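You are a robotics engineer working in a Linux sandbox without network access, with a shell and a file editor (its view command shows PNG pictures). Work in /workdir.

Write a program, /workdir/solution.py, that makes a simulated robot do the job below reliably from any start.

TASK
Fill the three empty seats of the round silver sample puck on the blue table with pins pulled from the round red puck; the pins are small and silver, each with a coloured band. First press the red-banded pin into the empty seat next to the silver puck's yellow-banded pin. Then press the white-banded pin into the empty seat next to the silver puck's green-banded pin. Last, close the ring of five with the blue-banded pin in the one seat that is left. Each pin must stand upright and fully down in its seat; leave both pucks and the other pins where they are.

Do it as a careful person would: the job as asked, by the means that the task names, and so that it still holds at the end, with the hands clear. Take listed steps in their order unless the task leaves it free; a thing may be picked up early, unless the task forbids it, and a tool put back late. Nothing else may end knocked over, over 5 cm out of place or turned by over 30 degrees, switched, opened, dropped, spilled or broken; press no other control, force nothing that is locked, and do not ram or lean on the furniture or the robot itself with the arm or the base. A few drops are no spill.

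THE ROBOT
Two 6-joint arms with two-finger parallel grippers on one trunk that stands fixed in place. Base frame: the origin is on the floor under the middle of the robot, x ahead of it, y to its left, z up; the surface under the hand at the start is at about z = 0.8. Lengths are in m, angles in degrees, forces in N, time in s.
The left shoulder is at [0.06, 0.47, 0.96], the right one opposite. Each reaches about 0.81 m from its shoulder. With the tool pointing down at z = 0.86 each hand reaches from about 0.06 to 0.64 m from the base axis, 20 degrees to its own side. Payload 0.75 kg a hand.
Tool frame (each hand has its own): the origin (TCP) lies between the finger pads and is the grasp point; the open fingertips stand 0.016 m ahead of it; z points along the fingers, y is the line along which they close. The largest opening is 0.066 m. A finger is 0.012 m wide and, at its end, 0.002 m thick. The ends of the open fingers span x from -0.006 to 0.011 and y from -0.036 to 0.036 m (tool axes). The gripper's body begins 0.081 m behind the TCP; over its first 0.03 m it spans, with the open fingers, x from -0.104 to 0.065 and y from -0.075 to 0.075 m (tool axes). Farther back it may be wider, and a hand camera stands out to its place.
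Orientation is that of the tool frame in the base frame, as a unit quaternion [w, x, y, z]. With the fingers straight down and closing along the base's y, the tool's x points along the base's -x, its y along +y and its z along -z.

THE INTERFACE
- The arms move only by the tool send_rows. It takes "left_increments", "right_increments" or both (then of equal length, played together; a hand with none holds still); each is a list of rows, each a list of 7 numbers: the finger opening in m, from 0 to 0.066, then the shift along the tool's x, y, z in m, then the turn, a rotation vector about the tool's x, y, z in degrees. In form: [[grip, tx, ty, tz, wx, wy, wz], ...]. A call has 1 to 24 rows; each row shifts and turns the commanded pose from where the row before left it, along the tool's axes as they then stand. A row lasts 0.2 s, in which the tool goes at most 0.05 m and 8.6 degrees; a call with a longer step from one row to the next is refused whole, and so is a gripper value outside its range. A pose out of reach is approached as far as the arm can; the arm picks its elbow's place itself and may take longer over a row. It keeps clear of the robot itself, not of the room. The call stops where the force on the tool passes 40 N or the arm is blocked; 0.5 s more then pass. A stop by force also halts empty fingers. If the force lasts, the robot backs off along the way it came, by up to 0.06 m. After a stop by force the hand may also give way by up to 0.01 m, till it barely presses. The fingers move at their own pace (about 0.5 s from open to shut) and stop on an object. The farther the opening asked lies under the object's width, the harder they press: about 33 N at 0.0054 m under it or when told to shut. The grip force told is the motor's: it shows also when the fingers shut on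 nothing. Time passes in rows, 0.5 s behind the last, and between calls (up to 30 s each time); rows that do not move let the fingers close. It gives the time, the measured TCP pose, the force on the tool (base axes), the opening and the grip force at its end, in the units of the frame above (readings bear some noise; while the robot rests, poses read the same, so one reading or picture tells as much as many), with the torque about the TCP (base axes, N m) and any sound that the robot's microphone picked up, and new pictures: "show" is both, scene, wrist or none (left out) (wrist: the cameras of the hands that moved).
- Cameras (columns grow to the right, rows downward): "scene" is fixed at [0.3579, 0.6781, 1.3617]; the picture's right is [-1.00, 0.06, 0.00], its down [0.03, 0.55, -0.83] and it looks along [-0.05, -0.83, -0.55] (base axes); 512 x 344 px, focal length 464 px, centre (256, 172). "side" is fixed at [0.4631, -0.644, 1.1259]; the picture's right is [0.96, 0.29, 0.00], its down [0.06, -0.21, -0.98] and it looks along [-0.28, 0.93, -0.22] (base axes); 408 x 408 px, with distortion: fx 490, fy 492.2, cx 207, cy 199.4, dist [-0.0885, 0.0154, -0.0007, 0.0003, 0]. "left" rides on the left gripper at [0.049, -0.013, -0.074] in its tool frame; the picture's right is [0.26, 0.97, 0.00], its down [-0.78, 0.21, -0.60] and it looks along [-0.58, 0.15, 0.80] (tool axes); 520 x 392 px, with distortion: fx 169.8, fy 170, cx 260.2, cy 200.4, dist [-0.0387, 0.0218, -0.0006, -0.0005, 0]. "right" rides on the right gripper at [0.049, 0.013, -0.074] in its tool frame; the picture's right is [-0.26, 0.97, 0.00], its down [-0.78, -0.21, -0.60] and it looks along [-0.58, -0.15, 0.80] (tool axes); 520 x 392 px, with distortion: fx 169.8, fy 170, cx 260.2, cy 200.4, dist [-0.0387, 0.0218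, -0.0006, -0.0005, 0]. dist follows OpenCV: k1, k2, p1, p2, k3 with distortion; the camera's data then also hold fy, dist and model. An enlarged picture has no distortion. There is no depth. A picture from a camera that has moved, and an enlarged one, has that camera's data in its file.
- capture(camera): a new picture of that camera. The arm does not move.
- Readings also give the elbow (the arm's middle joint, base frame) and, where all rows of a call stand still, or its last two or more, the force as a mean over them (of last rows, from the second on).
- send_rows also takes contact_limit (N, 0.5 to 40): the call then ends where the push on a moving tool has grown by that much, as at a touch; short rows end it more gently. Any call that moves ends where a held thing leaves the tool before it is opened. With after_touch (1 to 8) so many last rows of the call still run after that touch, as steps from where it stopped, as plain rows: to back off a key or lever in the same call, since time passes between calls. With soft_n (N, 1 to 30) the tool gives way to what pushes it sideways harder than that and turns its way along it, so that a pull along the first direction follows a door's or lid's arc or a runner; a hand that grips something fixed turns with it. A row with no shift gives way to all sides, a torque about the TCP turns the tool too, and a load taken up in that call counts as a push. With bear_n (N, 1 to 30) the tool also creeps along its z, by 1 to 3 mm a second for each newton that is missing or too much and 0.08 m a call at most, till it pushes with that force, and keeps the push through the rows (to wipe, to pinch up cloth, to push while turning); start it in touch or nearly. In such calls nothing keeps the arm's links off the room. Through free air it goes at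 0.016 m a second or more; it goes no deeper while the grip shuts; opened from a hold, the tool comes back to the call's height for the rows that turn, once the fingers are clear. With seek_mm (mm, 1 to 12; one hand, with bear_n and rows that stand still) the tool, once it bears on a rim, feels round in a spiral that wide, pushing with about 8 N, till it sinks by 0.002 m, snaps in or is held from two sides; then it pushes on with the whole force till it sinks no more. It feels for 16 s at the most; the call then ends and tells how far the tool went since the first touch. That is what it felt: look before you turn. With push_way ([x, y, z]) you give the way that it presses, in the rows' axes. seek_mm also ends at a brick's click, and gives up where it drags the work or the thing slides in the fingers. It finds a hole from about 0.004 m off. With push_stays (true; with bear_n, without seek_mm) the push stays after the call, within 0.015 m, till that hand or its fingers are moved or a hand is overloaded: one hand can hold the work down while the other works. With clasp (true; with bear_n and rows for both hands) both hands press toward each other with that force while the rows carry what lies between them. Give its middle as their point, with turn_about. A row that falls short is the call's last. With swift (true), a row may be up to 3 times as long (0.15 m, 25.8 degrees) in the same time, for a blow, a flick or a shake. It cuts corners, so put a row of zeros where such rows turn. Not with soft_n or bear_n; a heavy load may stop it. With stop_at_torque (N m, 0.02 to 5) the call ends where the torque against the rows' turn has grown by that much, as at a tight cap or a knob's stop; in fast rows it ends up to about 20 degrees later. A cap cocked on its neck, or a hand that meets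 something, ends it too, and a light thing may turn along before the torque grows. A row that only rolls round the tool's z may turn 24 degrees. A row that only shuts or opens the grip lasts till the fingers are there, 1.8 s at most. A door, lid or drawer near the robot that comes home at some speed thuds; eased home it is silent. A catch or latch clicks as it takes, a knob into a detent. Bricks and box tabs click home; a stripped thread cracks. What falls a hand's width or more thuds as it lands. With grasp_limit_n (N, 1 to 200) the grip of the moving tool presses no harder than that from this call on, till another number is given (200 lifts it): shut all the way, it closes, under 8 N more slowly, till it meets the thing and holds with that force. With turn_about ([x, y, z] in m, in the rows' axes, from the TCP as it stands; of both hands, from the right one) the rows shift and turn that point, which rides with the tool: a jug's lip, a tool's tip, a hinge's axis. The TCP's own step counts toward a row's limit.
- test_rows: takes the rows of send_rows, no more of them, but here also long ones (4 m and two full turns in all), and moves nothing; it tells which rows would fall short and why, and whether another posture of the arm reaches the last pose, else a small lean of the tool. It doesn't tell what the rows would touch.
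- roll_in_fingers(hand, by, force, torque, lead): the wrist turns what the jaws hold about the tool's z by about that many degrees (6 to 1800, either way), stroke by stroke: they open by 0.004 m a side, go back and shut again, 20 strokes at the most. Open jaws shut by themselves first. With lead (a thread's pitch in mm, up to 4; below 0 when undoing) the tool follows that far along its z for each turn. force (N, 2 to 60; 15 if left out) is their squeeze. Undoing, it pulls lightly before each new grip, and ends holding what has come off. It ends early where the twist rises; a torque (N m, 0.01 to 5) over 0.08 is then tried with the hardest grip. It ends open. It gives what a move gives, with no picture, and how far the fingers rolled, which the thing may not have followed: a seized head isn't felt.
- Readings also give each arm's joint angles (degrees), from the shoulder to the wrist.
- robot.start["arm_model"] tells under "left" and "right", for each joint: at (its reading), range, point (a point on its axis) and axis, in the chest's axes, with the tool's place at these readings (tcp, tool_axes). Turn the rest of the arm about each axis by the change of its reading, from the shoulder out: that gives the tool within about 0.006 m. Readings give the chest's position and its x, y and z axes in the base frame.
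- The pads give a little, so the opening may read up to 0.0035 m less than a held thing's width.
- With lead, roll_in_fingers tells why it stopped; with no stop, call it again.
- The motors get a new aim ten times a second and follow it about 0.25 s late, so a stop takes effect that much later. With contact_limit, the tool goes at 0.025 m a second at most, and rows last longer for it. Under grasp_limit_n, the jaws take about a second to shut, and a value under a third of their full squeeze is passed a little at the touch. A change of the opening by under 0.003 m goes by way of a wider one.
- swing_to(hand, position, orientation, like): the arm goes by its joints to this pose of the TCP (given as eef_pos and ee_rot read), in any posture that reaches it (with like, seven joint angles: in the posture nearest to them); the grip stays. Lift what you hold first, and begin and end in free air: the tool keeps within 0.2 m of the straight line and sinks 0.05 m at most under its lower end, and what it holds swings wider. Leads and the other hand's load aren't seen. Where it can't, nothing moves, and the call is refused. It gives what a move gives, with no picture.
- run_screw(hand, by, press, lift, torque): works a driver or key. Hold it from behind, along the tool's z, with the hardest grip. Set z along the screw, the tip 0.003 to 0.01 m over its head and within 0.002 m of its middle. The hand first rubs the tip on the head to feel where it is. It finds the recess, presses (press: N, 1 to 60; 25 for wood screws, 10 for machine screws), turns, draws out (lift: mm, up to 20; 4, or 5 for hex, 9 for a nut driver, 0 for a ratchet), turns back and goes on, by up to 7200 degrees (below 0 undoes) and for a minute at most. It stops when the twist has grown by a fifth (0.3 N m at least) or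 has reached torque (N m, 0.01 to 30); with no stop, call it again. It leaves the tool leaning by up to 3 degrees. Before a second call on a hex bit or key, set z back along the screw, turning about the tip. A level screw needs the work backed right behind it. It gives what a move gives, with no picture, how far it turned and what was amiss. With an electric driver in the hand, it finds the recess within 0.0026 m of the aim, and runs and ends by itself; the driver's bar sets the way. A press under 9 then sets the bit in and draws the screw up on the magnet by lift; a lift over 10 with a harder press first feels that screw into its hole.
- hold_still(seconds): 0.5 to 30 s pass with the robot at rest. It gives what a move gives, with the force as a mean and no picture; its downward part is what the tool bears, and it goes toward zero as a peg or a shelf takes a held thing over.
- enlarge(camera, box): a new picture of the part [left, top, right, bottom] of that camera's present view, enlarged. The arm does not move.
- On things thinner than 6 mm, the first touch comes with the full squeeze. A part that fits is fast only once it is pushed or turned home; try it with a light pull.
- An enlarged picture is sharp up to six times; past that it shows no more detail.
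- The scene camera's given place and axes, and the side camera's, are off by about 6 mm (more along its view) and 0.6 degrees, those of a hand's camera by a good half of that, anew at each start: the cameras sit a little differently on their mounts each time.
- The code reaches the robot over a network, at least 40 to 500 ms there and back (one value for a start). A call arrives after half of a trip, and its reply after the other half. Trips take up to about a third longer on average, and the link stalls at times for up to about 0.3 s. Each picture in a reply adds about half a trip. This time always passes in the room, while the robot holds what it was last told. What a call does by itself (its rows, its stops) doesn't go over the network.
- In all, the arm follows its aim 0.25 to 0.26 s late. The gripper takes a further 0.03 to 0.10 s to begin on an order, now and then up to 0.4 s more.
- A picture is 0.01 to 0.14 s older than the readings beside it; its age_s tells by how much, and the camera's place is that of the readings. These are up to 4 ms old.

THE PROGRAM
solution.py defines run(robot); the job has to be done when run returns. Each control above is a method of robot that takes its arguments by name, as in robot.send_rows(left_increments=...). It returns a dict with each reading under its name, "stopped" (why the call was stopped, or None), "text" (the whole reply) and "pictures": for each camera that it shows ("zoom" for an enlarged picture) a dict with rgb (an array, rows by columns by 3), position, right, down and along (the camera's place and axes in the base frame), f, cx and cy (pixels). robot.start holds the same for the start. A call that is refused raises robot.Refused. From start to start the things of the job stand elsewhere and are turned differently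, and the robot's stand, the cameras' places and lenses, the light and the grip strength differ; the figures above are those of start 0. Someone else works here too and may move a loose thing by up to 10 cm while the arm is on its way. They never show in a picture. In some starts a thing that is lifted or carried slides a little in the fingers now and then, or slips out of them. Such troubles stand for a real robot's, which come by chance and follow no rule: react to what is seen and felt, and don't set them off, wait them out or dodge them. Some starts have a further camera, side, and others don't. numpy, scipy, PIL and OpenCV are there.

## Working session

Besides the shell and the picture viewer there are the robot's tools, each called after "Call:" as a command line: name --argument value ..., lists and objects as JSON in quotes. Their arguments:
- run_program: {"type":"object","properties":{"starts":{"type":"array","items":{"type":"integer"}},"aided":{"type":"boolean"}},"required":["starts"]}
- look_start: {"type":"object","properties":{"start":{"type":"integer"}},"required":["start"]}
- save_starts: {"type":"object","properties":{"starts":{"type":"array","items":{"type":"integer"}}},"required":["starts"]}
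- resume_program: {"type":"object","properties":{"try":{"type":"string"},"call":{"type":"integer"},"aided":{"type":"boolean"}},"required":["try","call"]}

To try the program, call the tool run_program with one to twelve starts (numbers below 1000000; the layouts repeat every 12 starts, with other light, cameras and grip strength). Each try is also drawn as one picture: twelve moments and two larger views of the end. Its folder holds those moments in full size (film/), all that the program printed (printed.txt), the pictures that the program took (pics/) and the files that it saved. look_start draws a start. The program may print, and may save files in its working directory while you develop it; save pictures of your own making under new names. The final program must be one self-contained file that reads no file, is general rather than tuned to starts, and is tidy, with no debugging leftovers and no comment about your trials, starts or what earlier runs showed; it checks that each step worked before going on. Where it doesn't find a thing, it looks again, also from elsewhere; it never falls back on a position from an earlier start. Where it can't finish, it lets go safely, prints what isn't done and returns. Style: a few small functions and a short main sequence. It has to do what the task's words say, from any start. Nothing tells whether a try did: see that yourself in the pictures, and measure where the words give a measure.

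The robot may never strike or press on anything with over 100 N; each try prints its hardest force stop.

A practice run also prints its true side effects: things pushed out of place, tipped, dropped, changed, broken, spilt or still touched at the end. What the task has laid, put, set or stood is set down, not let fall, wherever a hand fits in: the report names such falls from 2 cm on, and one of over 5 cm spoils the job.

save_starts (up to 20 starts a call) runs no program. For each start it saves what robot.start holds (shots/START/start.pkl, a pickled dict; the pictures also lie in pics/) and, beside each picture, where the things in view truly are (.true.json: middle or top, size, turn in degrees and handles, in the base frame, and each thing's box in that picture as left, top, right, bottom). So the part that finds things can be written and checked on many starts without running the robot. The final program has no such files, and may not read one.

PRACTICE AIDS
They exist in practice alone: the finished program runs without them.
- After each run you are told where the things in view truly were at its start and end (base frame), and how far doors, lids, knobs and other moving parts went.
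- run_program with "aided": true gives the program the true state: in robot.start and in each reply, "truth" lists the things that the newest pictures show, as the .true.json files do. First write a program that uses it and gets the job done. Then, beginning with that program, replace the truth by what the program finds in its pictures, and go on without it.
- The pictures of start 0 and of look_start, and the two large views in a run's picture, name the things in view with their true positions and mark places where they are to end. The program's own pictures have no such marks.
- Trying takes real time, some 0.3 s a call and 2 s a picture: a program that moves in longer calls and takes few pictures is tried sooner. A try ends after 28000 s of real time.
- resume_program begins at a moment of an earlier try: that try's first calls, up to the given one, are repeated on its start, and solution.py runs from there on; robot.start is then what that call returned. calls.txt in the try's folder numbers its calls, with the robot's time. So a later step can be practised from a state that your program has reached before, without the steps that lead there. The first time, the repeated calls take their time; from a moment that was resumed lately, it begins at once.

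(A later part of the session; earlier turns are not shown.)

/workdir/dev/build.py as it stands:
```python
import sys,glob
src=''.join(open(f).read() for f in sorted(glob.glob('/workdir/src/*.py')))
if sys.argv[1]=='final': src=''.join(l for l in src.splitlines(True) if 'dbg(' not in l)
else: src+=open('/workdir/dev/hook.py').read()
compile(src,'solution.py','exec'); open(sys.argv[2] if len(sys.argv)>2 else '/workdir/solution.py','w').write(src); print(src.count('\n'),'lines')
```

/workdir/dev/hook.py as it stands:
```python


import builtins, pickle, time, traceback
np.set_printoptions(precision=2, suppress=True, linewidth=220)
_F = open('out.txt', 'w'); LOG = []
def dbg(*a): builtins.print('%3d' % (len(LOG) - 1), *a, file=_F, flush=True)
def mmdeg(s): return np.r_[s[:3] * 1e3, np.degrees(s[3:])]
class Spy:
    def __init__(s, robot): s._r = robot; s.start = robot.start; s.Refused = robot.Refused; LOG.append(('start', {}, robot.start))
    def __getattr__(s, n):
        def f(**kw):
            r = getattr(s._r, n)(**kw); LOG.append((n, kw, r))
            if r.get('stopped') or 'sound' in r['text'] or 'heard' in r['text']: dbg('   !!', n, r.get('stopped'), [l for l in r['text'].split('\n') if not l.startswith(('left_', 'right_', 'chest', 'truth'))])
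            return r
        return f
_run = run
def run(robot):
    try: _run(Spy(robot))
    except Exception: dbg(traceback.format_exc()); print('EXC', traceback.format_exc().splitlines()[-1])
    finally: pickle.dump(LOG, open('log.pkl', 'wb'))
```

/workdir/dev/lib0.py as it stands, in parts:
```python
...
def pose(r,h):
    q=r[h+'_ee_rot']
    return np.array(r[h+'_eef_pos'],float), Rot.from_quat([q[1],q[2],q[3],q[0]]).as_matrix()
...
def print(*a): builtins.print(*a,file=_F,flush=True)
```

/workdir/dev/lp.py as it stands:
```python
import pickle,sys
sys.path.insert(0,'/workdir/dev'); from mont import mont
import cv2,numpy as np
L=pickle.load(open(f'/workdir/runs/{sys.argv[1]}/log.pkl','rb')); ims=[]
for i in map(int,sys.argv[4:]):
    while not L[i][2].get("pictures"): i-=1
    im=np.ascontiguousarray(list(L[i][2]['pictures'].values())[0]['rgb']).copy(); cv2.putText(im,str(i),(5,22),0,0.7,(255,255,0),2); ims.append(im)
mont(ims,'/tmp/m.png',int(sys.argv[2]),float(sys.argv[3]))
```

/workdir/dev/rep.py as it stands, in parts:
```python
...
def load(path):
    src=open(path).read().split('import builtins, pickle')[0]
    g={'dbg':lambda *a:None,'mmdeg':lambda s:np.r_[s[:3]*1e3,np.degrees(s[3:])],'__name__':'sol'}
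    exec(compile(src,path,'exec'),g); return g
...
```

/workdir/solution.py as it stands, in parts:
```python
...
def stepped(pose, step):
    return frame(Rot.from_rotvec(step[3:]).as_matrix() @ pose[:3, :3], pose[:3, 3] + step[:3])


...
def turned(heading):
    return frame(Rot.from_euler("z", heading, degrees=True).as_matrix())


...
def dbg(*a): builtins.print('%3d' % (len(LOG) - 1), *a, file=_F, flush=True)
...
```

```bash
cd /workdir; python3 dev/judge.py 027 | cut -c1-200; for r in 55 61 63; do echo "#### $r"; awk '/== .* left/{p=1;n=0} p&&/lower at/{last=$0} p&&/pin q/{if(n==0)print last; n++; if(n<3)print} /Lost|!!|set down|== .*left/{print}' runs/027_start$r/out.txt | cut -c1-125; done
```

```text
027_start55 OK   drift 1mm/5 4mm/1 calls 356 picks 7 press 3 stray 4 anch 7 slid 1 unexp 3 notfound 0 stops 2 | minq pin 0.38 puck 0.56 Lost the pin is not in the fingers
027_start61 OK   drift 2mm/5 2mm/1 calls 420 picks 9 press 3 stray 6 anch 9 slid 2 unexp 9 notfound 0 stops 3 | minq pin 0.45 puck 0.53 Lost the pin is not in the fingers Lost the pin is not in the fi
027_start63 OK   drift 1mm/3 4mm/1 calls 310 picks 7 press 4 stray 4 anch 8 slid 1 unexp 3 notfound 0 stops 2 | minq pin 0.32 puck 0.45 Lost the pin is not in the fingers
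#### 55
 39   set down 17.114764425649586 [-1.45  2.41  7.9 ]
 40    !! send_rows stopped in row 5 (right hand): the force on the tool passed its limit at 40 N (the readings are from afte
 40   set down 7.902727910489488 [-2.91  1.64  2.14]
 41   set down 2.1378358742140597 [-2.54  3.9   2.19]
 53 == red left tilt 33 from red-banded pin

 55     fit red-banded pin q 0.65 [-0.16 -1.   -0.13 -0.05 -0.11 -0.  ]
 57     fit red-banded pin q 0.63 [-0.26  0.03 -0.44  0.02 -0.03  0.  ]
 92 Lost the pin is not in the fingers
116 == red left tilt 33 from red-banded pin
 87   lower at [-0.6   0.06 -0.47] miss 0.49 dipped
118     fit red-banded pin q 0.66 [-0.06 -0.64 -0.04 -0.05 -0.14  0.  ]
120     fit red-banded pin q 0.66 [ 0.11 -0.34  0.04 -0.19 -0.09 -0.  ]
187   set down 16.79628839712835 [ 0.01  0.87 10.23]
188   set down 10.22515592450085 [-2.92  0.97  0.54]
189   set down 0.5445456857817305 [-3.89  1.31 -3.19]
190   set down -3.193358323121408 [-3.86  1.02 -4.74]
191   set down -4.742454814178627 [-3.31  0.23 -4.53]
203 == white left tilt 33 from white-banded pin
177   lower at [1.   0.16 0.15] miss 0.97 dipped
205     fit white-banded pin q 0.64 [-0.01 -1.1  -0.02 -0.2  -0.19 -0.  ]
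207     fit white-banded pin q 0.62 [ 0.07 -0.24 -0.21 -0.12 -0.1   0.  ]
278   set down 16.869250665224794 [-0.89  0.62  8.24]
279    !! send_rows stopped in row 6 (right hand): the force on the tool passed its limit at 40 N (the readings are from afte
279   set down 8.235821349960048 [-1.82 -0.75  1.73]
280   set down 1.7349502258971368 [-1.33 -0.78 -1.74]
281   set down -1.7449796943217188 [-0.36 -0.67 -1.58]
293 == blue left tilt 33 from blue-banded pin
268   lower at [ 1.19 -1.35 -0.02] miss 1.81 dipped
295     fit blue-banded pin q 0.65 [-0.43 -1.21  0.19 -0.16 -0.11 -0.  ]
297     fit blue-banded pin q 0.64 [ 0.23 -0.36 -0.23 -0.09 -0.18 -0.  ]
#### 61
 39   set down 15.590750823110563 [-1.1  -1.15  5.86]
 40   set down 5.8585149441467905 [-0.7  -0.24  2.97]
 41   set down 2.9669840344648675 [-1.1  -1.11 -3.48]
 42   set down -3.476809835747184 [ 0.94 -0.38 -3.75]
 54 == red left tilt 27 from red-banded pin

 56     fit red-banded pin q 0.67 [ 1.79  2.05 -0.95  0.01 -0.14  0.01]
 58     fit red-banded pin q 0.67 [ 0.63  0.28  0.08 -0.05 -0.11  0.01]
 71 Lost the pin is not in the fingers
 95 == red left tilt 27 from red-banded pin
 66   lower at [-0.81 -0.96 -1.27] miss 1.11 dipped
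 97     fit red-banded pin q 0.64 [ 1.57  1.8  -0.99 -0.14 -0.05  0.01]
 99     fit red-banded pin q 0.65 [ 0.64  0.43 -0.21 -0.25 -0.05  0.01]
162   set down 18.53981474579018 [-0.56 -0.4   9.26]
163    !! send_rows stopped in row 9 (right hand): the held thing left the tool; the commanded pose is now the measured one [
163   set down 9.262063160476796 [-2.2  -1.67  1.85]
164   set down 1.852397763495276 [-3.19 -1.6  -2.34]
165   set down -2.343052705554717 [-2.73 -1.34 -3.12]
177 == white left tilt 36 from white-banded pin
152   lower at [ 0.18  0.61 -0.12] miss 0.65 dipped
179     fit white-banded pin q 0.60 [ 2.34  3.41  1.36  0.01  0.36 -0.02]
181     fit white-banded pin q 0.62 [ 1.01  0.23  0.54  0.14  0.13 -0.01]
194 Lost the pin is not in the fingers
218 == white left tilt 36 from white-banded pin
189   lower at [ 0.66 -1.21  0.35] miss 1.36 dipped
220     fit white-banded pin q 0.60 [ 2.55  3.05  0.81  0.15  0.49 -0.03]
222     fit white-banded pin q 0.64 [ 0.87  0.33  0.17  0.14  0.12 -0.01]
247    !! send_rows stopped in row 5 (left hand): the held thing left the tool; the commanded pose is now the measured one ['
249 Lost the pin is not in the fingers
273 == white left tilt 36 from white-banded pin
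244   lower at [-0.04  0.67  0.49] miss 0.66 dipped
275     fit white-banded pin q 0.62 [ 2.36  3.    0.74  0.17  0.48 -0.03]
277     fit white-banded pin q 0.61 [ 0.87  0.43 -0.23  0.07  0.16 -0.01]
352   set down 19.331293662468767 [ 1.14 -0.78 14.78]
353   set down 14.77516619517041 [-0.44 -1.52  9.09]
354   set down 9.086986673653888 [-3.29 -2.8   1.64]
355    !! send_rows stopped in row 4 (right hand): the force on the tool passed its limit at 40 N (the readings are from afte
355   set down 1.643135939384501 [-4.42 -2.55 -1.22]
356   set down -1.2241895509046106 [-5.43 -3.31 -3.28]
357   set down -3.2803242686883953 [-6.5  -4.03 -3.22]
369 == blue left tilt 30 from blue-banded pin
342   lower at [-0.48  0.47  0.03] miss 0.67 dipped
371     fit blue-banded pin q 0.64 [ 1.32  1.96 -0.2  -0.05  0.19 -0.01]
373     fit blue-banded pin q 0.62 [ 0.95  0.2  -0.3  -0.02  0.2  -0.01]
#### 63
 40   set down 15.834090092658712 [-1.52 -2.4   7.93]
 41   set down 7.92820759803296 [-2.33 -4.91  1.39]
 42   set down 1.3866705390462413 [-1.84 -4.91  1.08]
 54 == red left tilt 42 from red-banded pin

 56     fit red-banded pin q 0.63 [ 1.31 -1.58  2.37 -0.37  0.67 -0.01]
 58     fit red-banded pin q 0.66 [ 0.38  0.02  0.4  -0.04  0.2  -0.01]
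 69 Lost the pin is not in the fingers
 93 == red left tilt 42 from red-banded pin
 64   lower at [-0.56 -1.24  0.09] miss 1.38 dipped
 95     fit red-banded pin q 0.64 [ 0.88 -1.32  2.08 -0.43  0.57 -0.01]
 97     fit red-banded pin q 0.67 [ 0.32  0.01  0.89 -0.02  0.21 -0.01]
169   set down 13.737950194538598 [-1.9  -3.73  4.36]
170   set down 4.356678291659533 [-1.71 -3.68  1.46]
171   set down 1.4648417501121613 [-0.11 -4.07  1.38]
183 == white left tilt 42 from white-banded pin
158   lower at [-0.14  0.71 -0.04] miss 0.72 dipped
185     fit white-banded pin q 0.56 [ 0.65 -1.09  4.58 -0.46  0.96 -0.03]
187     fit white-banded pin q 0.61 [ 0.53  0.37  0.45 -0.34  0.41 -0.  ]
251   set down 14.278727245001052 [-3.11 -2.61  5.78]
252    !! send_rows stopped in row 5 (right hand): the force on the tool passed its limit at 40 N (the readings are from afte
252   set down 5.78208481951515 [-0.3   1.03  0.62]
253   set down 0.6238664662903161 [-2.25  0.3   0.78]
265 == blue left tilt 39 from blue-banded pin
240   lower at [-0.05  0.1  -0.05] miss 0.11 dipped
267     fit blue-banded pin q 0.62 [ 0.74 -1.08  1.82 -0.43  0.6  -0.01]
269     fit blue-banded pin q 0.62 [ 0.39 -0.29 -0.07 -0.18  0.23 -0.01]
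276    !! send_rows stopped in row 3 (left hand): the held thing left the tool; the commanded pose is now the measured one ['
```

```bash
cd /workdir; for r in 55 61 63; do echo "#### $r"; awk '/== .* left/{p=1;n=0} /== .* right/{p=0} p&&/lower at/{last=$0} p&&/  pin q/{if(n==0)print last; n++; if(n<3)print} /Lost|== .*left/{print} /Lost/{p=0}' runs/027_start$r/out.txt | cut -c1-135; done; python3 dev/lp.py 027_start61 4 0.7 66 68 189 191 244 246 $(grep -A400 "^ 95 ==" runs/027_start61/out.txt | grep -m1 "  pin q" | awk '{print $1-2, $1}')
```

```text
#### 55
 53 == red left tilt 33 from red-banded pin
 87   lower at [-0.6   0.06 -0.47] miss 0.49 dipped
 89     pin q 0.50 0.50  [ 5.9   1.12 -1.73 -0.9   0.67] corner at [-7.33 -1.09  4.17] lean 0.5 gap 0.0082
 92 Lost the pin is not in the fingers
116 == red left tilt 33 from red-banded pin
128   lower at [ 0.01 -0.54 -1.08] miss 0.60 dipped
130     pin q 0.63 0.63  [ 1.92 -0.4  -0.56  0.28  2.18] corner at [-2.78 -0.14  2.39] lean 0.9 gap 0.0095
133     pin q 0.57 0.58  [ 0.03 -0.03 -0.01 -0.07  0.06] corner at [-2.82 -0.12  2.4 ] lean 1.0 gap 0.0095
203 == white left tilt 33 from white-banded pin
213   lower at [-0.87 -0.64 -0.11] miss 1.06 dipped
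215     pin q 0.56 0.56  [-1.37 -0.37 -1.27  0.38 -1.08] corner at [-0.23 -0.24  4.17] lean 1.9 gap 0.0098
218     pin q 0.50 0.57  [-0.01 -0.   -0.02  0.05  0.33] corner at [-0.25 -0.23  4.19] lean 1.7 gap 0.0092
293 == blue left tilt 33 from blue-banded pin
311   lower at [-0.44  0.13  0.39] miss 0.55 dipped
313     pin q 0.65 0.65  [-1.8   0.21  0.19 -0.09  2.16] corner at [ 0.41 -0.11  3.23] lean 1.8 gap 0.01
316     pin q 0.58 0.58  [ 0.02  0.02  0.01  0.15 -0.03] corner at [ 0.4  -0.13  3.22] lean 1.7 gap 0.009
#### 61
 54 == red left tilt 27 from red-banded pin
 66   lower at [-0.81 -0.96 -1.27] miss 1.11 dipped
 68     pin q 0.45 0.45  [-5.59 -0.96 -4.11  1.06  0.54] corner at [3.67 0.08 5.89] lean 1.0 gap 0.0081
 71 Lost the pin is not in the fingers
 95 == red left tilt 27 from red-banded pin
105   lower at [-0.86 -0.33  0.51] miss 1.05 dipped
107     pin q 0.60 0.60  [ 0.28 -0.11 -0.22  0.32  2.97] corner at [-2.36 -0.24  3.63] lean 2.0 gap 0.0099
110     pin q 0.54 0.56  [ 0.02  0.    0.   -0.08 -0.06] corner at [-2.37 -0.25  3.63] lean 1.9 gap 0.0091
177 == white left tilt 36 from white-banded pin
189   lower at [ 0.66 -1.21  0.35] miss 1.36 dipped
191     pin q 0.49 0.49  [-2.52 -0.79 -2.37 -0.09  1.45] corner at [ 2.28 -0.42  5.78] lean 1.5 gap 0.0084
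194 Lost the pin is not in the fingers
218 == white left tilt 36 from white-banded pin
244   lower at [-0.04  0.67  0.49] miss 0.66 dipped
246     pin q 0.59 0.59  [-2.46  0.8  -1.41  0.28  1.54] corner at [ 1.56 -0.08  4.96] lean 1.6 gap 0.0094
249 Lost the pin is not in the fingers
273 == white left tilt 36 from white-banded pin
291   lower at [ 0.06 -0.72  0.3 ] miss 0.74 dipped
293     pin q 0.61 0.61  [ 0.25 -0.45 -0.33  0.08  1.2 ] corner at [-0.99 -0.27  3.61] lean 0.6 gap 0.0097
296     pin q 0.55 0.51  [-0.01 -0.06 -0.02 -0.08 -0.15] corner at [-0.97 -0.21  3.63] lean 0.5 gap 0.0091
369 == blue left tilt 30 from blue-banded pin
379   lower at [ 0.19 -0.61  0.26] miss 0.62 dipped
381     pin q 0.61 0.61  [ 1.57 -0.41 -0.43  0.75  0.91] corner at [-2.37 -0.16  3.66] lean 0.5 gap 0.0096
384     pin q 0.58 0.58  [ 0.01 -0.01 -0.03  0.13 -0.01] corner at [-2.37 -0.14  3.68] lean 0.6 gap 0.0091
#### 63
 54 == red left tilt 42 from red-banded pin
 64   lower at [-0.56 -1.24  0.09] miss 1.38 dipped
 66     pin q 0.56 0.56  [ 6.28 -2.77 -1.92  0.76  0.37] corner at [-7.46  1.62  4.94] lean 1.4 gap 0.0082
 69 Lost the pin is not in the fingers
 93 == red left tilt 42 from red-banded pin
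103   lower at [-0.72 -1.17  0.49] miss 1.50 dipped
105     pin q 0.58 0.58  [ 0.11 -0.81 -1.08 -0.42  2.15] corner at [-1.57 -0.39  4.52] lean 1.4 gap 0.0099
108     pin q 0.58 0.61  [ 0.   -0.09  0.01 -0.37  0.  ] corner at [-1.57 -0.33  4.51] lean 1.5 gap 0.0092
183 == white left tilt 42 from white-banded pin
193   lower at [-0.29 -0.71 -0.67] miss 0.64 dipped
195     pin q 0.54 0.54  [ 0.21 -0.55 -0.81 -0.05  1.74] corner at [-1.18 -0.18  3.11] lean 1.2 gap 0.0099
198     pin q 0.54 0.53  [-0.01 -0.04 -0.01 -0.19 -0.17] corner at [-1.16 -0.15  3.12] lean 1.1 gap 0.0091
265 == blue left tilt 39 from blue-banded pin
275   lower at [-0.19 -1.33 -0.72] miss 1.23 dipped
277     pin q 0.57 0.57  [-0.17 -0.96 -1.63  0.19  2.36] corner at [-0.83 -0.35  3.89] lean 1.7 gap 0.0096
280     pin q 0.61 0.62  [ 0.   -0.12  0.   -0.32  0.03] corner at [-0.83 -0.26  3.89] lean 1.7 gap 0.0088
```

View /tmp/m.png

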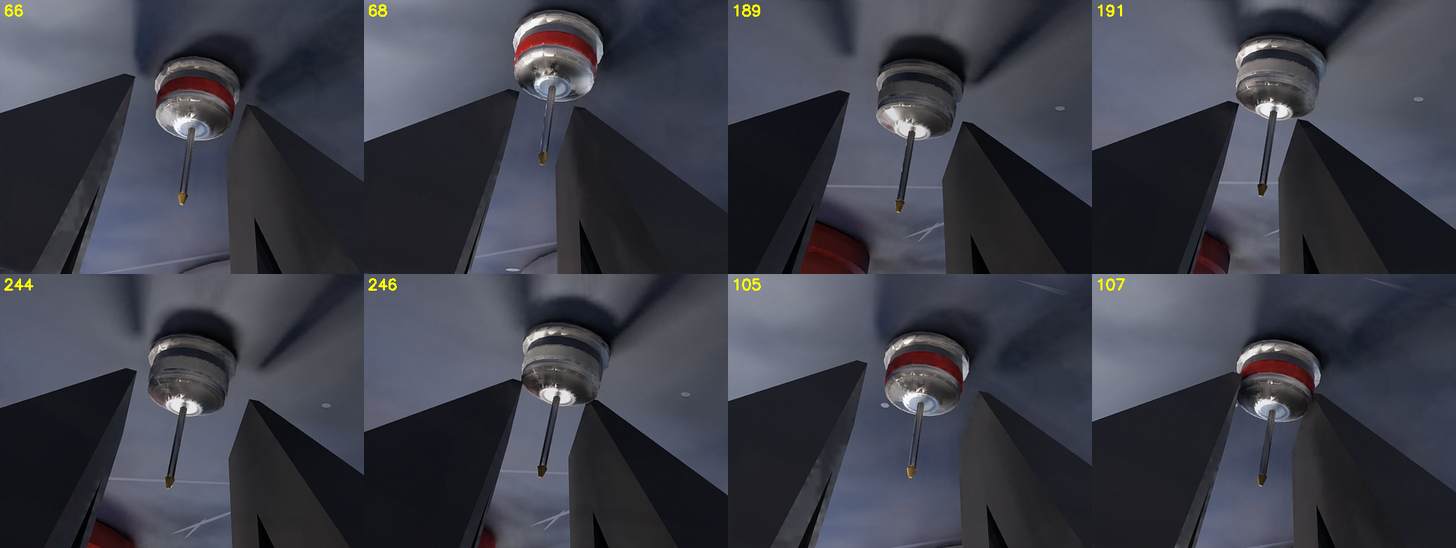

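```bash
cd /workdir; cp -r src /tmp/src_027; cat > dev/moved.py <<'E'


# ---- dev only: make the program's idea of a puck's place wrong, as if it had been moved
_rng = None
def _shove(puck, robot, p):
    global _rng
    import hashlib
    _rng = _rng or np.random.default_rng(int(hashlib.md5(str(robot.start['right_eef_pos']).encode()).hexdigest()[:6], 16))
    if isinstance(puck, Puck) and _rng.random() < p:
        a, d = _rng.uniform(0, 2 * np.pi), _rng.choice([0.012, 0.025, 0.05, 0.1])
        step = np.array([d * np.cos(a), d * np.sin(a), 0])
        if puck.pose[0, 3] + step[0] > 0.6: step[0] *= -1
        turn = _rng.uniform(-40, 40)
        puck.pose = stepped(puck.pose, np.r_[step, 0, 0, 0]) @ turned(turn)
        dbg('SHOVE', puck.name, step * 1e3, '%.0f' % turn)
_survey, _approach = survey, approach
def survey(hand, puck, as_expected):
    _shove(puck, hand.robot, 0.4); _survey(hand, puck, as_expected)
def approach(hand, thing, k, height):
    _shove(thing, hand.robot, 0.25); return _approach(hand, thing, k, height)
E
python3 dev/build.py dev; cat dev/moved.py >> solution.py
```

```text
1101 lines
```

Call:
run_program --starts '[64,65,66,69]' --aided true

```text
start 64: the program ran to its end; ended at 368 s after 168 calls; force stops 0; side effects: none; picture: runs/028_start64/film.png
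truly, at the start (base frame, m): red sample pin middle [0.435, 0.046, 0.831], turned -90.0 degrees; seat of the silver sample puck top [0.4, 0.173, 0.822], turned 26.0 degrees; white sample pin middle [0.415, 0.061, 0.831], turned -90.0 degrees; seat of the silver sample puck top [0.435, 0.154, 0.822], turned 26.0 degrees; blue sample pin middle [0.455, 0.061, 0.831], turned -90.0 degrees; seat of the silver sample puck top [0.411, 0.151, 0.822], turned 26.0 degrees; yellow sample pin middle [0.423, 0.084, 0.831], turned -90.0 degrees; red sample puck middle [0.435, 0.067, 0.812], turned -90.0 degrees; green sample pin middle [0.447, 0.084, 0.831], turned -90.0 degrees; silver sample puck middle [0.421, 0.169, 0.812], turned 26.0 degrees; green sample pin middle [0.44, 0.178, 0.831], turned 26.0 degrees; yellow sample pin middle [0.418, 0.19, 0.831], turned 26.0 degrees; tool head middle [0.655, -0.254, 0.825], turned 147.0 degrees
truly, at the end (base frame, m): red sample pin middle [0.401, 0.173, 0.831], turned -82.0 degrees; seat of the silver sample puck top [0.4, 0.174, 0.822], turned 26.0 degrees; white sample pin middle [0.435, 0.154, 0.831], turned -57.0 degrees; seat of the silver sample puck top [0.435, 0.155, 0.822], turned 26.0 degrees; blue sample pin middle [0.411, 0.151, 0.831], turned -109.0 degrees; seat of the silver sample puck top [0.411, 0.151, 0.822], turned 26.0 degrees; yellow sample pin middle [0.418, 0.191, 0.831], turned 26.0 degrees; green sample pin middle [0.439, 0.179, 0.831], turned 26.0 degrees; silver sample puck middle [0.42, 0.17, 0.812], turned 26.0 degrees; x-ray lamp middle [0.614, -0.55, 0.885], turned -90.0 degrees; left shutter lamp middle [0.652, -0.473, 0.885], turned -90.0 degrees; right shutter lamp middle [0.599, -0.626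, 0.885], turned -90.0 degrees; yellow sample pin middle [0.423, 0.087, 0.831], turned -90.0 degrees
truly, parts that move: table top drawer slides from 0 (shut) to 340 (open) mm: 0 at the start, 0 to 0 on the way, 0 at the end; x-ray start button slides from 0 (shut) to 3 (open) mm: -0 at the start, -0 to -0 on the way, -0 at the end; x-ray off button slides from 0 (shut) to 3 (open) mm: -0 at the start, -0 to -0 on the way, -0 at the end; left shutter button slides from 0 (shut) to 3 (open) mm: -0 at the start, -0 to -0 on the way, -0 at the end; right shutter button slides from 0 (shut) to 3 (open) mm: -0 at the start, -0 to -0 on the way, -0 at the end
Looking again: the red puck is not where it was.
Looking again: the silver puck is not where it was.

start 65: the program ran to its end; ended at 316 s after 150 calls; force stops 0; side effects: none; picture: runs/028_start65/film.png
truly, at the start (base frame, m): red sample pin middle [0.485, 0.033, 0.831], turned -90.0 degrees; seat of the silver sample puck top [0.483, 0.245, 0.822], turned 100.0 degrees; white sample pin middle [0.465, 0.048, 0.831], turned -90.0 degrees; seat of the silver sample puck top [0.511, 0.274, 0.822], turned 100.0 degrees; blue sample pin middle [0.505, 0.048, 0.831], turned -90.0 degrees; seat of the silver sample puck top [0.507, 0.249, 0.822], turned 100.0 degrees; yellow sample pin middle [0.471, 0.267, 0.831], turned 100.0 degrees; green sample pin middle [0.489, 0.285, 0.831], turned 100.0 degrees; silver sample puck middle [0.492, 0.264, 0.812], turned 100.0 degrees; yellow sample pin middle [0.473, 0.071, 0.831], turned -90.0 degrees; red sample puck middle [0.485, 0.054, 0.812], turned -90.0 degrees; green sample pin middle [0.497, 0.071, 0.831], turned -90.0 degrees
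truly, at the end (base frame, m): red sample pin middle [0.484, 0.244, 0.831], turned -72.0 degrees; seat of the silver sample puck top [0.484, 0.244, 0.822], turned 101.0 degrees; white sample pin middle [0.512, 0.273, 0.831], turned -63.0 degrees; seat of the silver sample puck top [0.511, 0.274, 0.822], turned 101.0 degrees; blue sample pin middle [0.509, 0.249, 0.831], turned -72.0 degrees; seat of the silver sample puck top [0.508, 0.249, 0.822], turned 101.0 degrees; yellow sample pin middle [0.472, 0.266, 0.831], turned 101.0 degrees; green sample pin middle [0.489, 0.284, 0.831], turned 101.0 degrees; silver sample puck middle [0.493, 0.263, 0.812], turned 101.0 degrees; x-ray lamp middle [0.664, -0.55, 0.885], turned -90.0 degrees
truly, parts that move: table top drawer slides from 0 (shut) to 340 (open) mm: 0 at the start, 0 to 0 on the way, 0 at the end; x-ray start button slides from 0 (shut) to 3 (open) mm: -0 at the start, -0 to -0 on the way, -0 at the end; x-ray off button slides from 0 (shut) to 3 (open) mm: -0 at the start, -0 to -0 on the way, -0 at the end; left shutter button slides from 0 (shut) to 3 (open) mm: -0 at the start, -0 to -0 on the way, -0 at the end; right shutter button slides from 0 (shut) to 3 (open) mm: -0 at the start, -0 to -0 on the way, -0 at the end
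solution.py:516: RuntimeWarning: invalid value encountered in scalar divide
  dbg('    colour', self.name, *[np.round(c[0] / c[1], 2) for c in colours])

start 66: the program ran to its end; ended at 397 s after 178 calls; force stops 0; side effects: none; picture: runs/028_start66/film.png
truly, at the start (base frame, m): red sample pin middle [0.385, -0.207, 0.831], turned -90.0 degrees; seat of the silver sample puck top [0.415, -0.028, 0.822], turned 81.0 degrees; white sample pin middle [0.365, -0.193, 0.831], turned -90.0 degrees; seat of the silver sample puck top [0.451, -0.01, 0.822], turned 81.0 degrees; blue sample pin middle [0.405, -0.193, 0.831], turned -90.0 degrees; seat of the silver sample puck top [0.44, -0.032, 0.822], turned 81.0 degrees; yellow sample pin middle [0.411, -0.004, 0.831], turned 81.0 degrees; green sample pin middle [0.433, 0.008, 0.831], turned 81.0 degrees; silver sample puck middle [0.43, -0.013, 0.812], turned 81.0 degrees; yellow sample pin middle [0.373, -0.169, 0.831], turned -90.0 degrees; green sample pin middle [0.397, -0.169, 0.831], turned -90.0 degrees; red sample puck middle [0.385, -0.186, 0.812], turned -90.0 degrees; x-ray off button middle [0.738, 0.07, 0.863], slid to -0.0 (shut 0.0, open 0.003); left shutter button middle [0.738, -0.02, 0.863], slid to -0.0 (shut 0.0, open 0.003); x-ray start button middle [0.738, 0.16, 0.863], slid to -0.0 (shut 0.0, open 0.003); tool head middle [0.605, -0.304, 0.825], turned 147.0 degrees
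truly, at the end (base frame, m): red sample pin middle [0.416, -0.029, 0.831], turned -73.0 degrees; seat of the silver sample puck top [0.416, -0.029, 0.822], turned 82.0 degrees; white sample pin middle [0.451, -0.01, 0.831], turned -76.0 degrees; seat of the silver sample puck top [0.451, -0.011, 0.822], turned 82.0 degrees; blue sample pin middle [0.439, -0.032, 0.831], turned -73.0 degrees; seat of the silver sample puck top [0.44, -0.033, 0.822], turned 82.0 degrees; yellow sample pin middle [0.367, -0.171, 0.831], turned -82.0 degrees; red sample puck middle [0.382, -0.186, 0.812], turned -82.0 degrees; green sample pin middle [0.392, -0.167, 0.831], turned -82.0 degrees; left shutter lamp middle [0.602, -0.523, 0.885], turned -90.0 degrees; right shutter lamp middle [0.548, -0.676, 0.885], turned -90.0 degrees; left mirror knob middle [0.69, -0.538, 1.039], turned to 0.0 degrees (shut -150.0, open 150.0); tool head middle [0.605, -0.304, 0.825], turned 147.0 degrees
truly, parts that move: x-ray off button slides from 0 (shut) to 3 (open) mm: -0 at the start, -0 to -0 on the way, -0 at the end; left shutter button slides from 0 (shut) to 3 (open) mm: -0 at the start, -0 to -0 on the way, -0 at the end; x-ray start button slides from 0 (shut) to 3 (open) mm: -0 at the start, -0 to -0 on the way, -0 at the end; right shutter button slides from 0 (shut) to 3 (open) mm: -0 at the start, -0 to -0 on the way, -0 at the end; scan button slides from 0 (shut) to 3 (open) mm: -0 at the start, -0 to -0 on the way, -0 at the end; left mirror knob turns from -150 (shut) to 150 (open) degrees: 0 at the start, 0 to 0 on the way, 0 at the end
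solution.py:516: RuntimeWarning: invalid value encountered in scalar divide
  dbg('    colour', self.name, *[np.round(c[0] / c[1], 2) for c in colours])

start 69: the program ran to its end; ended at 356 s after 164 calls; force stops 0; side effects: none; picture: runs/028_start69/film.png
truly, at the start (base frame, m): red sample pin middle [0.385, -0.301, 0.831], turned -90.0 degrees; seat of the silver sample puck top [0.451, -0.194, 0.822], turned -174.0 degrees; white sample pin middle [0.365, -0.286, 0.831], turned -90.0 degrees; seat of the silver sample puck top [0.424, -0.164, 0.822], turned -174.0 degrees; blue sample pin middle [0.405, -0.286, 0.831], turned -90.0 degrees; seat of the silver sample puck top [0.449, -0.169, 0.822], turned -174.0 degrees; yellow sample pin middle [0.373, -0.263, 0.831], turned -90.0 degrees; green sample pin middle [0.397, -0.263, 0.831], turned -90.0 degrees; red sample puck middle [0.385, -0.28, 0.812], turned -90.0 degrees; hex key middle [0.6, 0.655, 0.802], turned -10.0 degrees; yellow sample pin middle [0.429, -0.204, 0.831], turned -174.0 degrees; notebook middle [0.7, 0.49, 0.806], turned -86.0 degrees; green sample pin middle [0.412, -0.185, 0.831], turned -174.0 degrees; table top drawer middle [0.436, 0.425, 0.646], slid to 0.0 (shut 0.0, open 0.34); silver sample puck middle [0.433, -0.183, 0.812], turned -174.0 degrees; x-ray lamp middle [0.564, -0.55, 0.885], turned -90.0 degrees
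truly, at the end (base frame, m): red sample pin middle [0.449, -0.197, 0.831], turned -90.0 degrees; seat of the silver sample puck top [0.448, -0.196, 0.822], turned 179.0 degrees; white sample pin middle [0.426, -0.164, 0.831], turned -88.0 degrees; seat of the silver sample puck top [0.426, -0.163, 0.822], turned 179.0 degrees; blue sample pin middle [0.449, -0.171, 0.831], turned -82.0 degrees; seat of the silver sample puck top [0.449, -0.171, 0.822], turned 179.0 degrees; yellow sample pin middle [0.374, -0.263, 0.831], turned -90.0 degrees; red sample puck middle [0.387, -0.28, 0.812], turned -90.0 degrees; green sample pin middle [0.399, -0.263, 0.831], turned -90.0 degrees; x-ray lamp middle [0.564, -0.55, 0.885], turned -90.0 degrees; yellow sample pin middle [0.425, -0.203, 0.831], turned 179.0 degrees; green sample pin middle [0.411, -0.183, 0.831], turned 179.0 degrees; left shutter lamp middle [0.602, -0.473, 0.885], turned -90.0 degrees; right shutter lamp middle [0.549, -0.626, 0.885], turned -90.0 degrees; silver sample puck middle [0.432, -0.183, 0.812], turned 179.0 degrees; left mirror knob middle [0.69, -0.487, 1.039], turned to 0.0 degrees (shut -150.0, open 150.0)
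truly, parts that move: table top drawer slides from 0 (shut) to 340 (open) mm: 0 at the start, 0 to 0 on the way, 0 at the end; scan button slides from 0 (shut) to 3 (open) mm: -0 at the start, -0 to -0 on the way, -0 at the end; left shutter button slides from 0 (shut) to 3 (open) mm: -0 at the start, -0 to -0 on the way, -0 at the end; voltage dial turns from 0 (shut) to 270 (open) degrees: 270 at the start, 270 to 270 on the way, 270 at the end; left mirror knob turns from -150 (shut) to 150 (open) degrees: 0 at the start, 0 to 0 on the way, 0 at the end
solution.py:516: RuntimeWarning: invalid value encountered in scalar divide
  dbg('    colour', self.name, *[np.round(c[0] / c[1], 2) for c in colours])
```

```bash
cd /workdir; python3 dev/judge.py 028 | cut -c1-200; for r in 64 65 66 69; do echo "#### $r"; grep -E -A3 "SHOVE" runs/028_start$r/out.txt | grep -E "SHOVE" > /dev/null;  awk '/SHOVE/{print; n=3} n>0&&/ fit .*puck|NOT FOUND|Lost/{print; n--}' runs/028_start$r/out.txt | cut -c1-110; done
```

```text
028_start64 OK   drift 3mm/0 1mm/0 calls 169 picks 4 press 3 stray 0 anch 3 slid 0 unexp 2 notfound 1 stops 0 | minq pin 0.46 puck 0.07 Lost the red puck is not where it was Lost the silver puck is no
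028_start65 FAIL[False, True, True] drift 2mm/2 1mm/1 calls 151 picks 3 press 3 stray 0 anch 3 slid 1 unexp 0 notfound 1 stops 0 | minq pin 0.37 puck 0.05
028_start66 OK   drift 3mm/8 1mm/1 calls 179 picks 3 press 3 stray 0 anch 3 slid 0 unexp 0 notfound 4 stops 0 | minq pin 0.40 puck 0.02
028_start69 OK   drift 2mm/0 1mm/7 calls 165 picks 3 press 3 stray 0 anch 3 slid 0 unexp 0 notfound 4 stops 0 | minq pin 0.40 puck -0.00
#### 64
 10 SHOVE red puck [-47.54  87.98   0.  ] 4
 12   NOT FOUND red puck
 16     fit red puck q 0.72 [-0.11 -0.1   0.1  -0.17 -0.7   0.63]
 17     fit red puck q 0.69 [ 0.29  0.05  0.11 -0.08 -0.11 -0.  ]
 17 SHOVE red puck [-4.93 24.51  0.  ] -6
 19     fit red puck q 0.08 [ 3.67 -2.92 -2.73 -0.53  3.09  2.4 ]
 19 Lost the red puck is not where it was
 19 SHOVE silver puck [-11.34  -3.93   0.  ] 13
 22     fit silver puck q 0.75 [ 0.15 -0.03 -0.52 -0.5  -1.05  1.66]
 23     fit silver puck q 0.74 [ 0.28 -0.28 -0.12 -0.03 -0.01 -0.01]
 23 SHOVE red puck [-21.7   12.41   0.  ] -13
 25     fit red puck q 0.70 [  3.34  -4.01   0.77   9.78   6.53 -11.89]
 26     fit red puck q 0.63 [-0.31  0.33 -0.62  0.26  0.51 -0.31]
 28     fit red puck q 0.74 [-0.09  0.5   0.87  0.35  0.6   0.46]
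 44 SHOVE silver puck [-49.61   6.25   0.  ] -37
 47     fit silver puck q 0.71 [ 0.42  0.17 -0.2  -0.41 -0.55 -0.71]
 49     fit silver puck q 0.65 [ 0.39 -0.15  0.21 -0.11  0.12 -0.44]
 52     fit silver puck q 0.70 [-1.02  0.95 -1.13  0.09 -0.07  0.05]
114 SHOVE red puck [-44.16  23.45   0.  ] -36
116     fit red puck q 0.68 [ 1.57 -1.34 -1.82  1.16 -2.03  3.65]
117     fit red puck q 0.63 [-0.19  0.44 -1.16  0.2   0.01  0.05]
119     fit red puck q 0.76 [-0.29  0.25  0.89  0.28 -0.36  0.11]
138 SHOVE silver puck [-1.65 49.97  0.  ] -27
141     fit silver puck q 0.07 [  2.77 -14.64  -7.98   3.95   5.68   1.2 ]
141 Lost the silver puck is not where it was
143     fit silver puck q 0.69 [-0.07 -0.33  0.22  1.23 -0.33  0.35]
#### 65
 28 SHOVE silver puck [24.35  5.68  0.  ] -20
 31     fit silver puck q 0.76 [-0.35 -0.03 -0.01 -0.26 -1.68 -0.15]
 33     fit silver puck q 0.77 [-0.1   0.02 -0.38 -0.03 -0.18 -0.04]
 36     fit silver puck q 0.67 [ 1.03 -0.26  0.37  0.38  0.51 -0.15]
 50 SHOVE silver puck [-92.03  39.13   0.  ] -23
 53     fit silver puck q 0.05 [ 0.68 -1.03  0.48 -1.64  0.61  3.02]
 53   NOT FOUND silver puck
 57     fit silver puck q 0.71 [ 0.64 -0.61  0.15  1.09  2.38 -1.25]
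 78 SHOVE silver puck [-24.36  -5.63   0.  ] 3
 81     fit silver puck q 0.69 [ 0.87  0.15 -1.24 -0.74 -1.16 -0.11]
 83     fit silver puck q 0.69 [ 0.27 -0.   -0.23 -0.05 -0.3   0.17]
 86     fit silver puck q 0.72 [ 0.12 -0.81  0.31 -0.49 -0.22  0.04]
104 SHOVE red puck [ -3.2  -11.57   0.  ] 11
106     fit red puck q 0.71 [ 1.08 -0.39 -0.3   0.38  1.7   0.69]
107     fit red puck q 0.71 [ 0.22 -0.33  0.12 -0.1   0.03 -0.  ]
109     fit red puck q 0.74 [-0.24 -0.65 -0.55 -0.17  0.14 -0.03]
122 SHOVE silver puck [11.99  0.37  0.  ] -28
125     fit silver puck q 0.70 [ 0.06 -0.26 -0.56  0.13 -1.37  1.14]
127     fit silver puck q 0.72 [-0.22  0.02 -0.4   0.09  0.08  0.13]
130     fit silver puck q 0.69 [ 0.62 -0.01  0.54  0.21  0.01 -0.18]
#### 66
 10 SHOVE red puck [24.39  5.49  0.  ] 23
 12     fit red puck q 0.63 [ 0.4   0.88 -0.32 -1.27 -0.65  0.22]
 13     fit red puck q 0.61 [ 0.03 -0.12 -0.1  -0.1   0.48  0.03]
 15     fit red puck q 0.55 [-0.58 -1.19  0.06 -0.66  0.36 -0.05]
 54 SHOVE silver puck [-51.33 -85.82   0.  ] 7
 57     fit silver puck q 0.02 [ 1.41  3.1   1.14 -1.91  1.03 -0.28]
 57   NOT FOUND silver puck
 61     fit silver puck q 0.60 [-0.08 -0.1   0.47  0.29  0.34 -0.18]
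 62 SHOVE red puck [32.66 37.86  0.  ] -18
 64   NOT FOUND red puck
 68     fit red puck q 0.58 [ 0.12  0.06  0.08  0.44 -0.08  0.69]
 69     fit red puck q 0.57 [ 0.26  0.05 -0.38  0.07 -0.31  0.21]
 84 SHOVE silver puck [50.    0.04  0.  ] -4
 87     fit silver puck q 0.16 [ 5.15  1.33 -2.26 -1.52  1.65  0.51]
 87   NOT FOUND silver puck
 91     fit silver puck q 0.61 [ 0.05  0.14 -0.22  0.43  0.17 -0.  ]
128 SHOVE red puck [85.03 52.63  0.  ] -8
130   NOT FOUND red puck
134     fit red puck q 0.58 [-0.05 -0.11  0.   -0.    0.08  0.49]
135     fit red puck q 0.57 [ 0.2  -0.02 -0.48 -0.03 -0.22  0.05]
172 SHOVE silver puck [-10.34   6.09   0.  ] -28
175     fit silver puck q 0.56 [-0.32  0.03  0.46 -0.41 -0.16 -0.53]
176     fit silver puck q 0.55 [ 0.12  0.15 -1.09  0.33 -0.11  0.  ]
#### 69
 10 SHOVE red puck [-2.72 11.69  0.  ] -31
 12     fit red puck q 0.63 [ 1.25  0.34 -0.89  0.01  0.81  0.47]
 13     fit red puck q 0.62 [-0.08  0.07 -0.42  0.02 -0.    0.1 ]
 15     fit red puck q 0.61 [ 0.88 -0.8  -0.06 -0.44 -0.03 -0.08]
 54 SHOVE red puck [ 2.88 11.65  0.  ] -32
 56     fit red puck q 0.68 [ 1.23  0.24 -0.48  0.4   1.62 -1.14]
 57     fit red puck q 0.66 [-0.02 -0.17 -0.33  0.04 -0.01 -0.04]
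 59     fit red puck q 0.60 [ 0.95 -0.85  0.17 -0.42  0.18 -0.14]
 96 SHOVE silver puck [ 46.23 -19.04   0.  ] -27
 99     fit silver puck q 0.12 [-0.49  3.05  4.94  0.38 -4.26  6.54]
 99   NOT FOUND silver puck
103     fit silver puck q 0.66 [ 0.88  0.   -1.4   0.86 -1.1  -0.91]
104 SHOVE red puck [ 50.89 -86.08   0.  ] 35
106   NOT FOUND red puck
110     fit red puck q 0.65 [ 0.22  0.02 -0.31  0.92 -0.8   1.16]
111     fit red puck q 0.63 [-0.6  -0.79 -0.92 -0.17  0.05  0.  ]
126 SHOVE silver puck [78.69 61.71  0.  ] 10
129     fit silver puck q -0.00 [ 1.35 -6.71 -1.72  0.11 -0.08 -0.14]
129   NOT FOUND silver puck
133     fit silver puck q 0.69 [ 1.03  0.27 -0.46 -0.98  1.33 -0.89]
154 SHOVE silver puck [-93.57  35.29   0.  ] 9
157     fit silver puck q 0.02 [-3.5  -3.05  5.8   0.39 -0.42 -1.87]
157   NOT FOUND silver puck
161     fit silver puck q 0.64 [ 0.34  0.04 -0.64  0.66 -0.77  0.16]
```

```bash
cd /workdir; python3 - <<'E'
import pickle,numpy as np
L=pickle.load(open('/workdir/runs/028_start65/log.pkl','rb')); prev=None
for i,(n,kw,r) in enumerate(L):
    T=r.get('truth') or []
    p=[(t['centre'],t['tilt']) for t in T if t['name']=='red sample pin']
    if p and p!=prev and i>40: print(i,n,p)
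    prev=p or prev
E
grep -E "pressed|survey silver|seat . red" runs/028_start65/out.txt | cut -c1-150
```

```text
42 send_rows [([0.484, 0.245, 0.837], 1)]
44 send_rows [([0.483, 0.245, 0.834], 2)]
46 send_rows [([0.482, 0.245, 0.832], 14)]
48 send_rows [([0.482, 0.244, 0.832], 15)]
49 send_rows [([0.484, 0.244, 0.831], 3)]
 10   survey silver puck [None, 'green', 'yellow', None, None] rim 0.1 [489.75 264.09 816.9 ] lean 2.0 ok
 13     seat 4 red q 0.60 [114.21  42.07  39.07] [-0.14  0.06  0.1   0.86 -5.02]
 33   survey silver puck [None, 'green', 'yellow', None, None] rim 0.1 [489.8 265.3 817.5] lean 2.0 ok
 47   pressed [ 0.44 -0.12  0.81] rim 0.35 1.26
 58     seat 3 red q 0.59 [97.62 41.62 40.09] [ 0.69 -0.55  0.   -0.94 -0.39]
 58   survey silver puck [None, 'green', 'yellow', 'red', None] rim 0.2 [490.18 263.05 816.21] lean 1.8 ok
 83     seat 3 red q 0.61 [118.56  45.03  44.  ] [ 0.86 -0.46 -0.01 -1.14  0.35]
 83   survey silver puck [None, 'green', 'yellow', 'red', None] rim 0.2 [490.97 264.83 817.08] lean 2.4 ok
 97   pressed [ 0.51 -0.09 -0.76] rim -0.88 -0.63
104     seat 3 red q 0.59 [132.52  57.52  55.46] [ 0.8  -0.49  0.01 -0.91  0.12]
104   survey silver puck ['white', 'green', 'yellow', 'red', None] rim 0.2 [491.94 263.72 817.08] lean 1.9 ok
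127     seat 3 red q 0.62 [139.5   56.31  54.5 ] [ 0.72 -0.47  0.   -0.97  0.29]
127   survey silver puck ['white', 'green', 'yellow', 'red', None] rim 0.2 [490.96 264.12 817.09] lean 1.9 ok
141   pressed [ 1.22  0.1  -0.4 ] rim -0.63 -0.16
148     seat 3 red q 0.61 [129.3   54.54  53.66] [ 0.78 -0.48  0.   -0.9   0.21]
148   survey silver puck ['white', 'green', 'yellow', 'red', 'blue'] rim 0.2 [491.97 264.06 817.69] lean 2.0 ok
```

```bash
cd /workdir; sed -n '/^ 36 /,/^ 50 /p' runs/028_start65/out.txt | grep -v dq | cut -c1-150; python3 dev/lp.py 028_start65 2 1.3 43 45 47 148; python3 - <<'E'
import pickle,glob,collections
c=collections.Counter()
for f in glob.glob('/workdir/runs/0[12][0-9]_*/log.pkl'):
    if f<'/workdir/runs/018': continue
    L=pickle.load(open(f,'rb')); last={}
    for n,kw,r in L:
        for t in r.get('truth') or []:
            if t['name'] in('red sample pin','white sample pin','blue sample pin'): last[t['name']]=t
    for t in last.values(): c[(t['centre'][2],t['tilt'])]+=1
print(c)
E
```

```text
 36     pin q 0.55 0.55  [-0.    0.02  0.01  0.11 -0.01] corner at [-1.05 -0.16  2.64] lean 0.6 gap 0.0092
 36     fit silver puck q 0.67 [ 1.03 -0.26  0.37  0.38  0.51 -0.15]
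 36   coarse [-1.21  0.13 35.71 -0.17 -0.64  0.41]
 39     pin q 0.54 0.53  [ 0.02 -0.01  0.01  0.12 -0.2 ] corner at [-1.05 -0.15  2.63] lean 0.6 gap 0.0092
 39     fit silver puck q 0.67 [ 0.39 -0.44  0.13 -0.04  0.04 -0.11]
 39   coarse [-0.58  0.01 23.34  0.11 -0.06 -0.  ]
 39   lower at [-0.58  0.01 23.34] miss 5.19 
 41     pin q 0.49 0.48  [ 0.01 -0.01 -0.01  0.25  0.02] corner at [-1.07 -0.13  2.64] lean 0.4 gap 0.0092
 41     fit silver puck q 0.64 [-0.01 -0.77  0.08  0.03  0.22 -0.07]
 41   lower at [1.45 0.76 9.48] miss 0.65 
 43     pin q 0.52 0.54  [ 0.01  0.01 -0.02 -0.33 -0.14] corner at [-1.07 -0.15  2.67] lean 0.8 gap 0.0092
 43     fit silver puck q 0.62 [ 0.03 -0.24  0.15 -0.12  0.03 -0.09]
 43   lower at [1.18 0.54 5.64] miss 0.57 
 45     pin q 0.54 0.55  [ 0.04  0.01 -0.   -0.14 -0.74] corner at [-1.07 -0.17  2.68] lean 1.4 gap 0.0092
 45     fit silver puck q 0.62 [ 0.02 -0.01 -0.06  0.    0.04 -0.05]
 45   lower at [ 1.08 -0.06  2.88] miss 0.91 dipped
 47     pin q 0.37 0.37 SLID [ 0.14 -0.   -0.41 -0.96 -3.47] corner at [-1.02 -0.22  3.15] lean 5.0 gap 0.0092
 47     fit silver puck q 0.61 [ 0.06 -0.29 -0.04 -0.05  0.02  0.43]
 47   pressed [ 0.44 -0.12  0.81] rim 0.35 1.26
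Counter({(0.831, 0): 66, (0.831, 1): 12, (0.809, 0): 8, (0.831, 2): 5, (0.831, 3): 1, (0.805, 100): 1})
```

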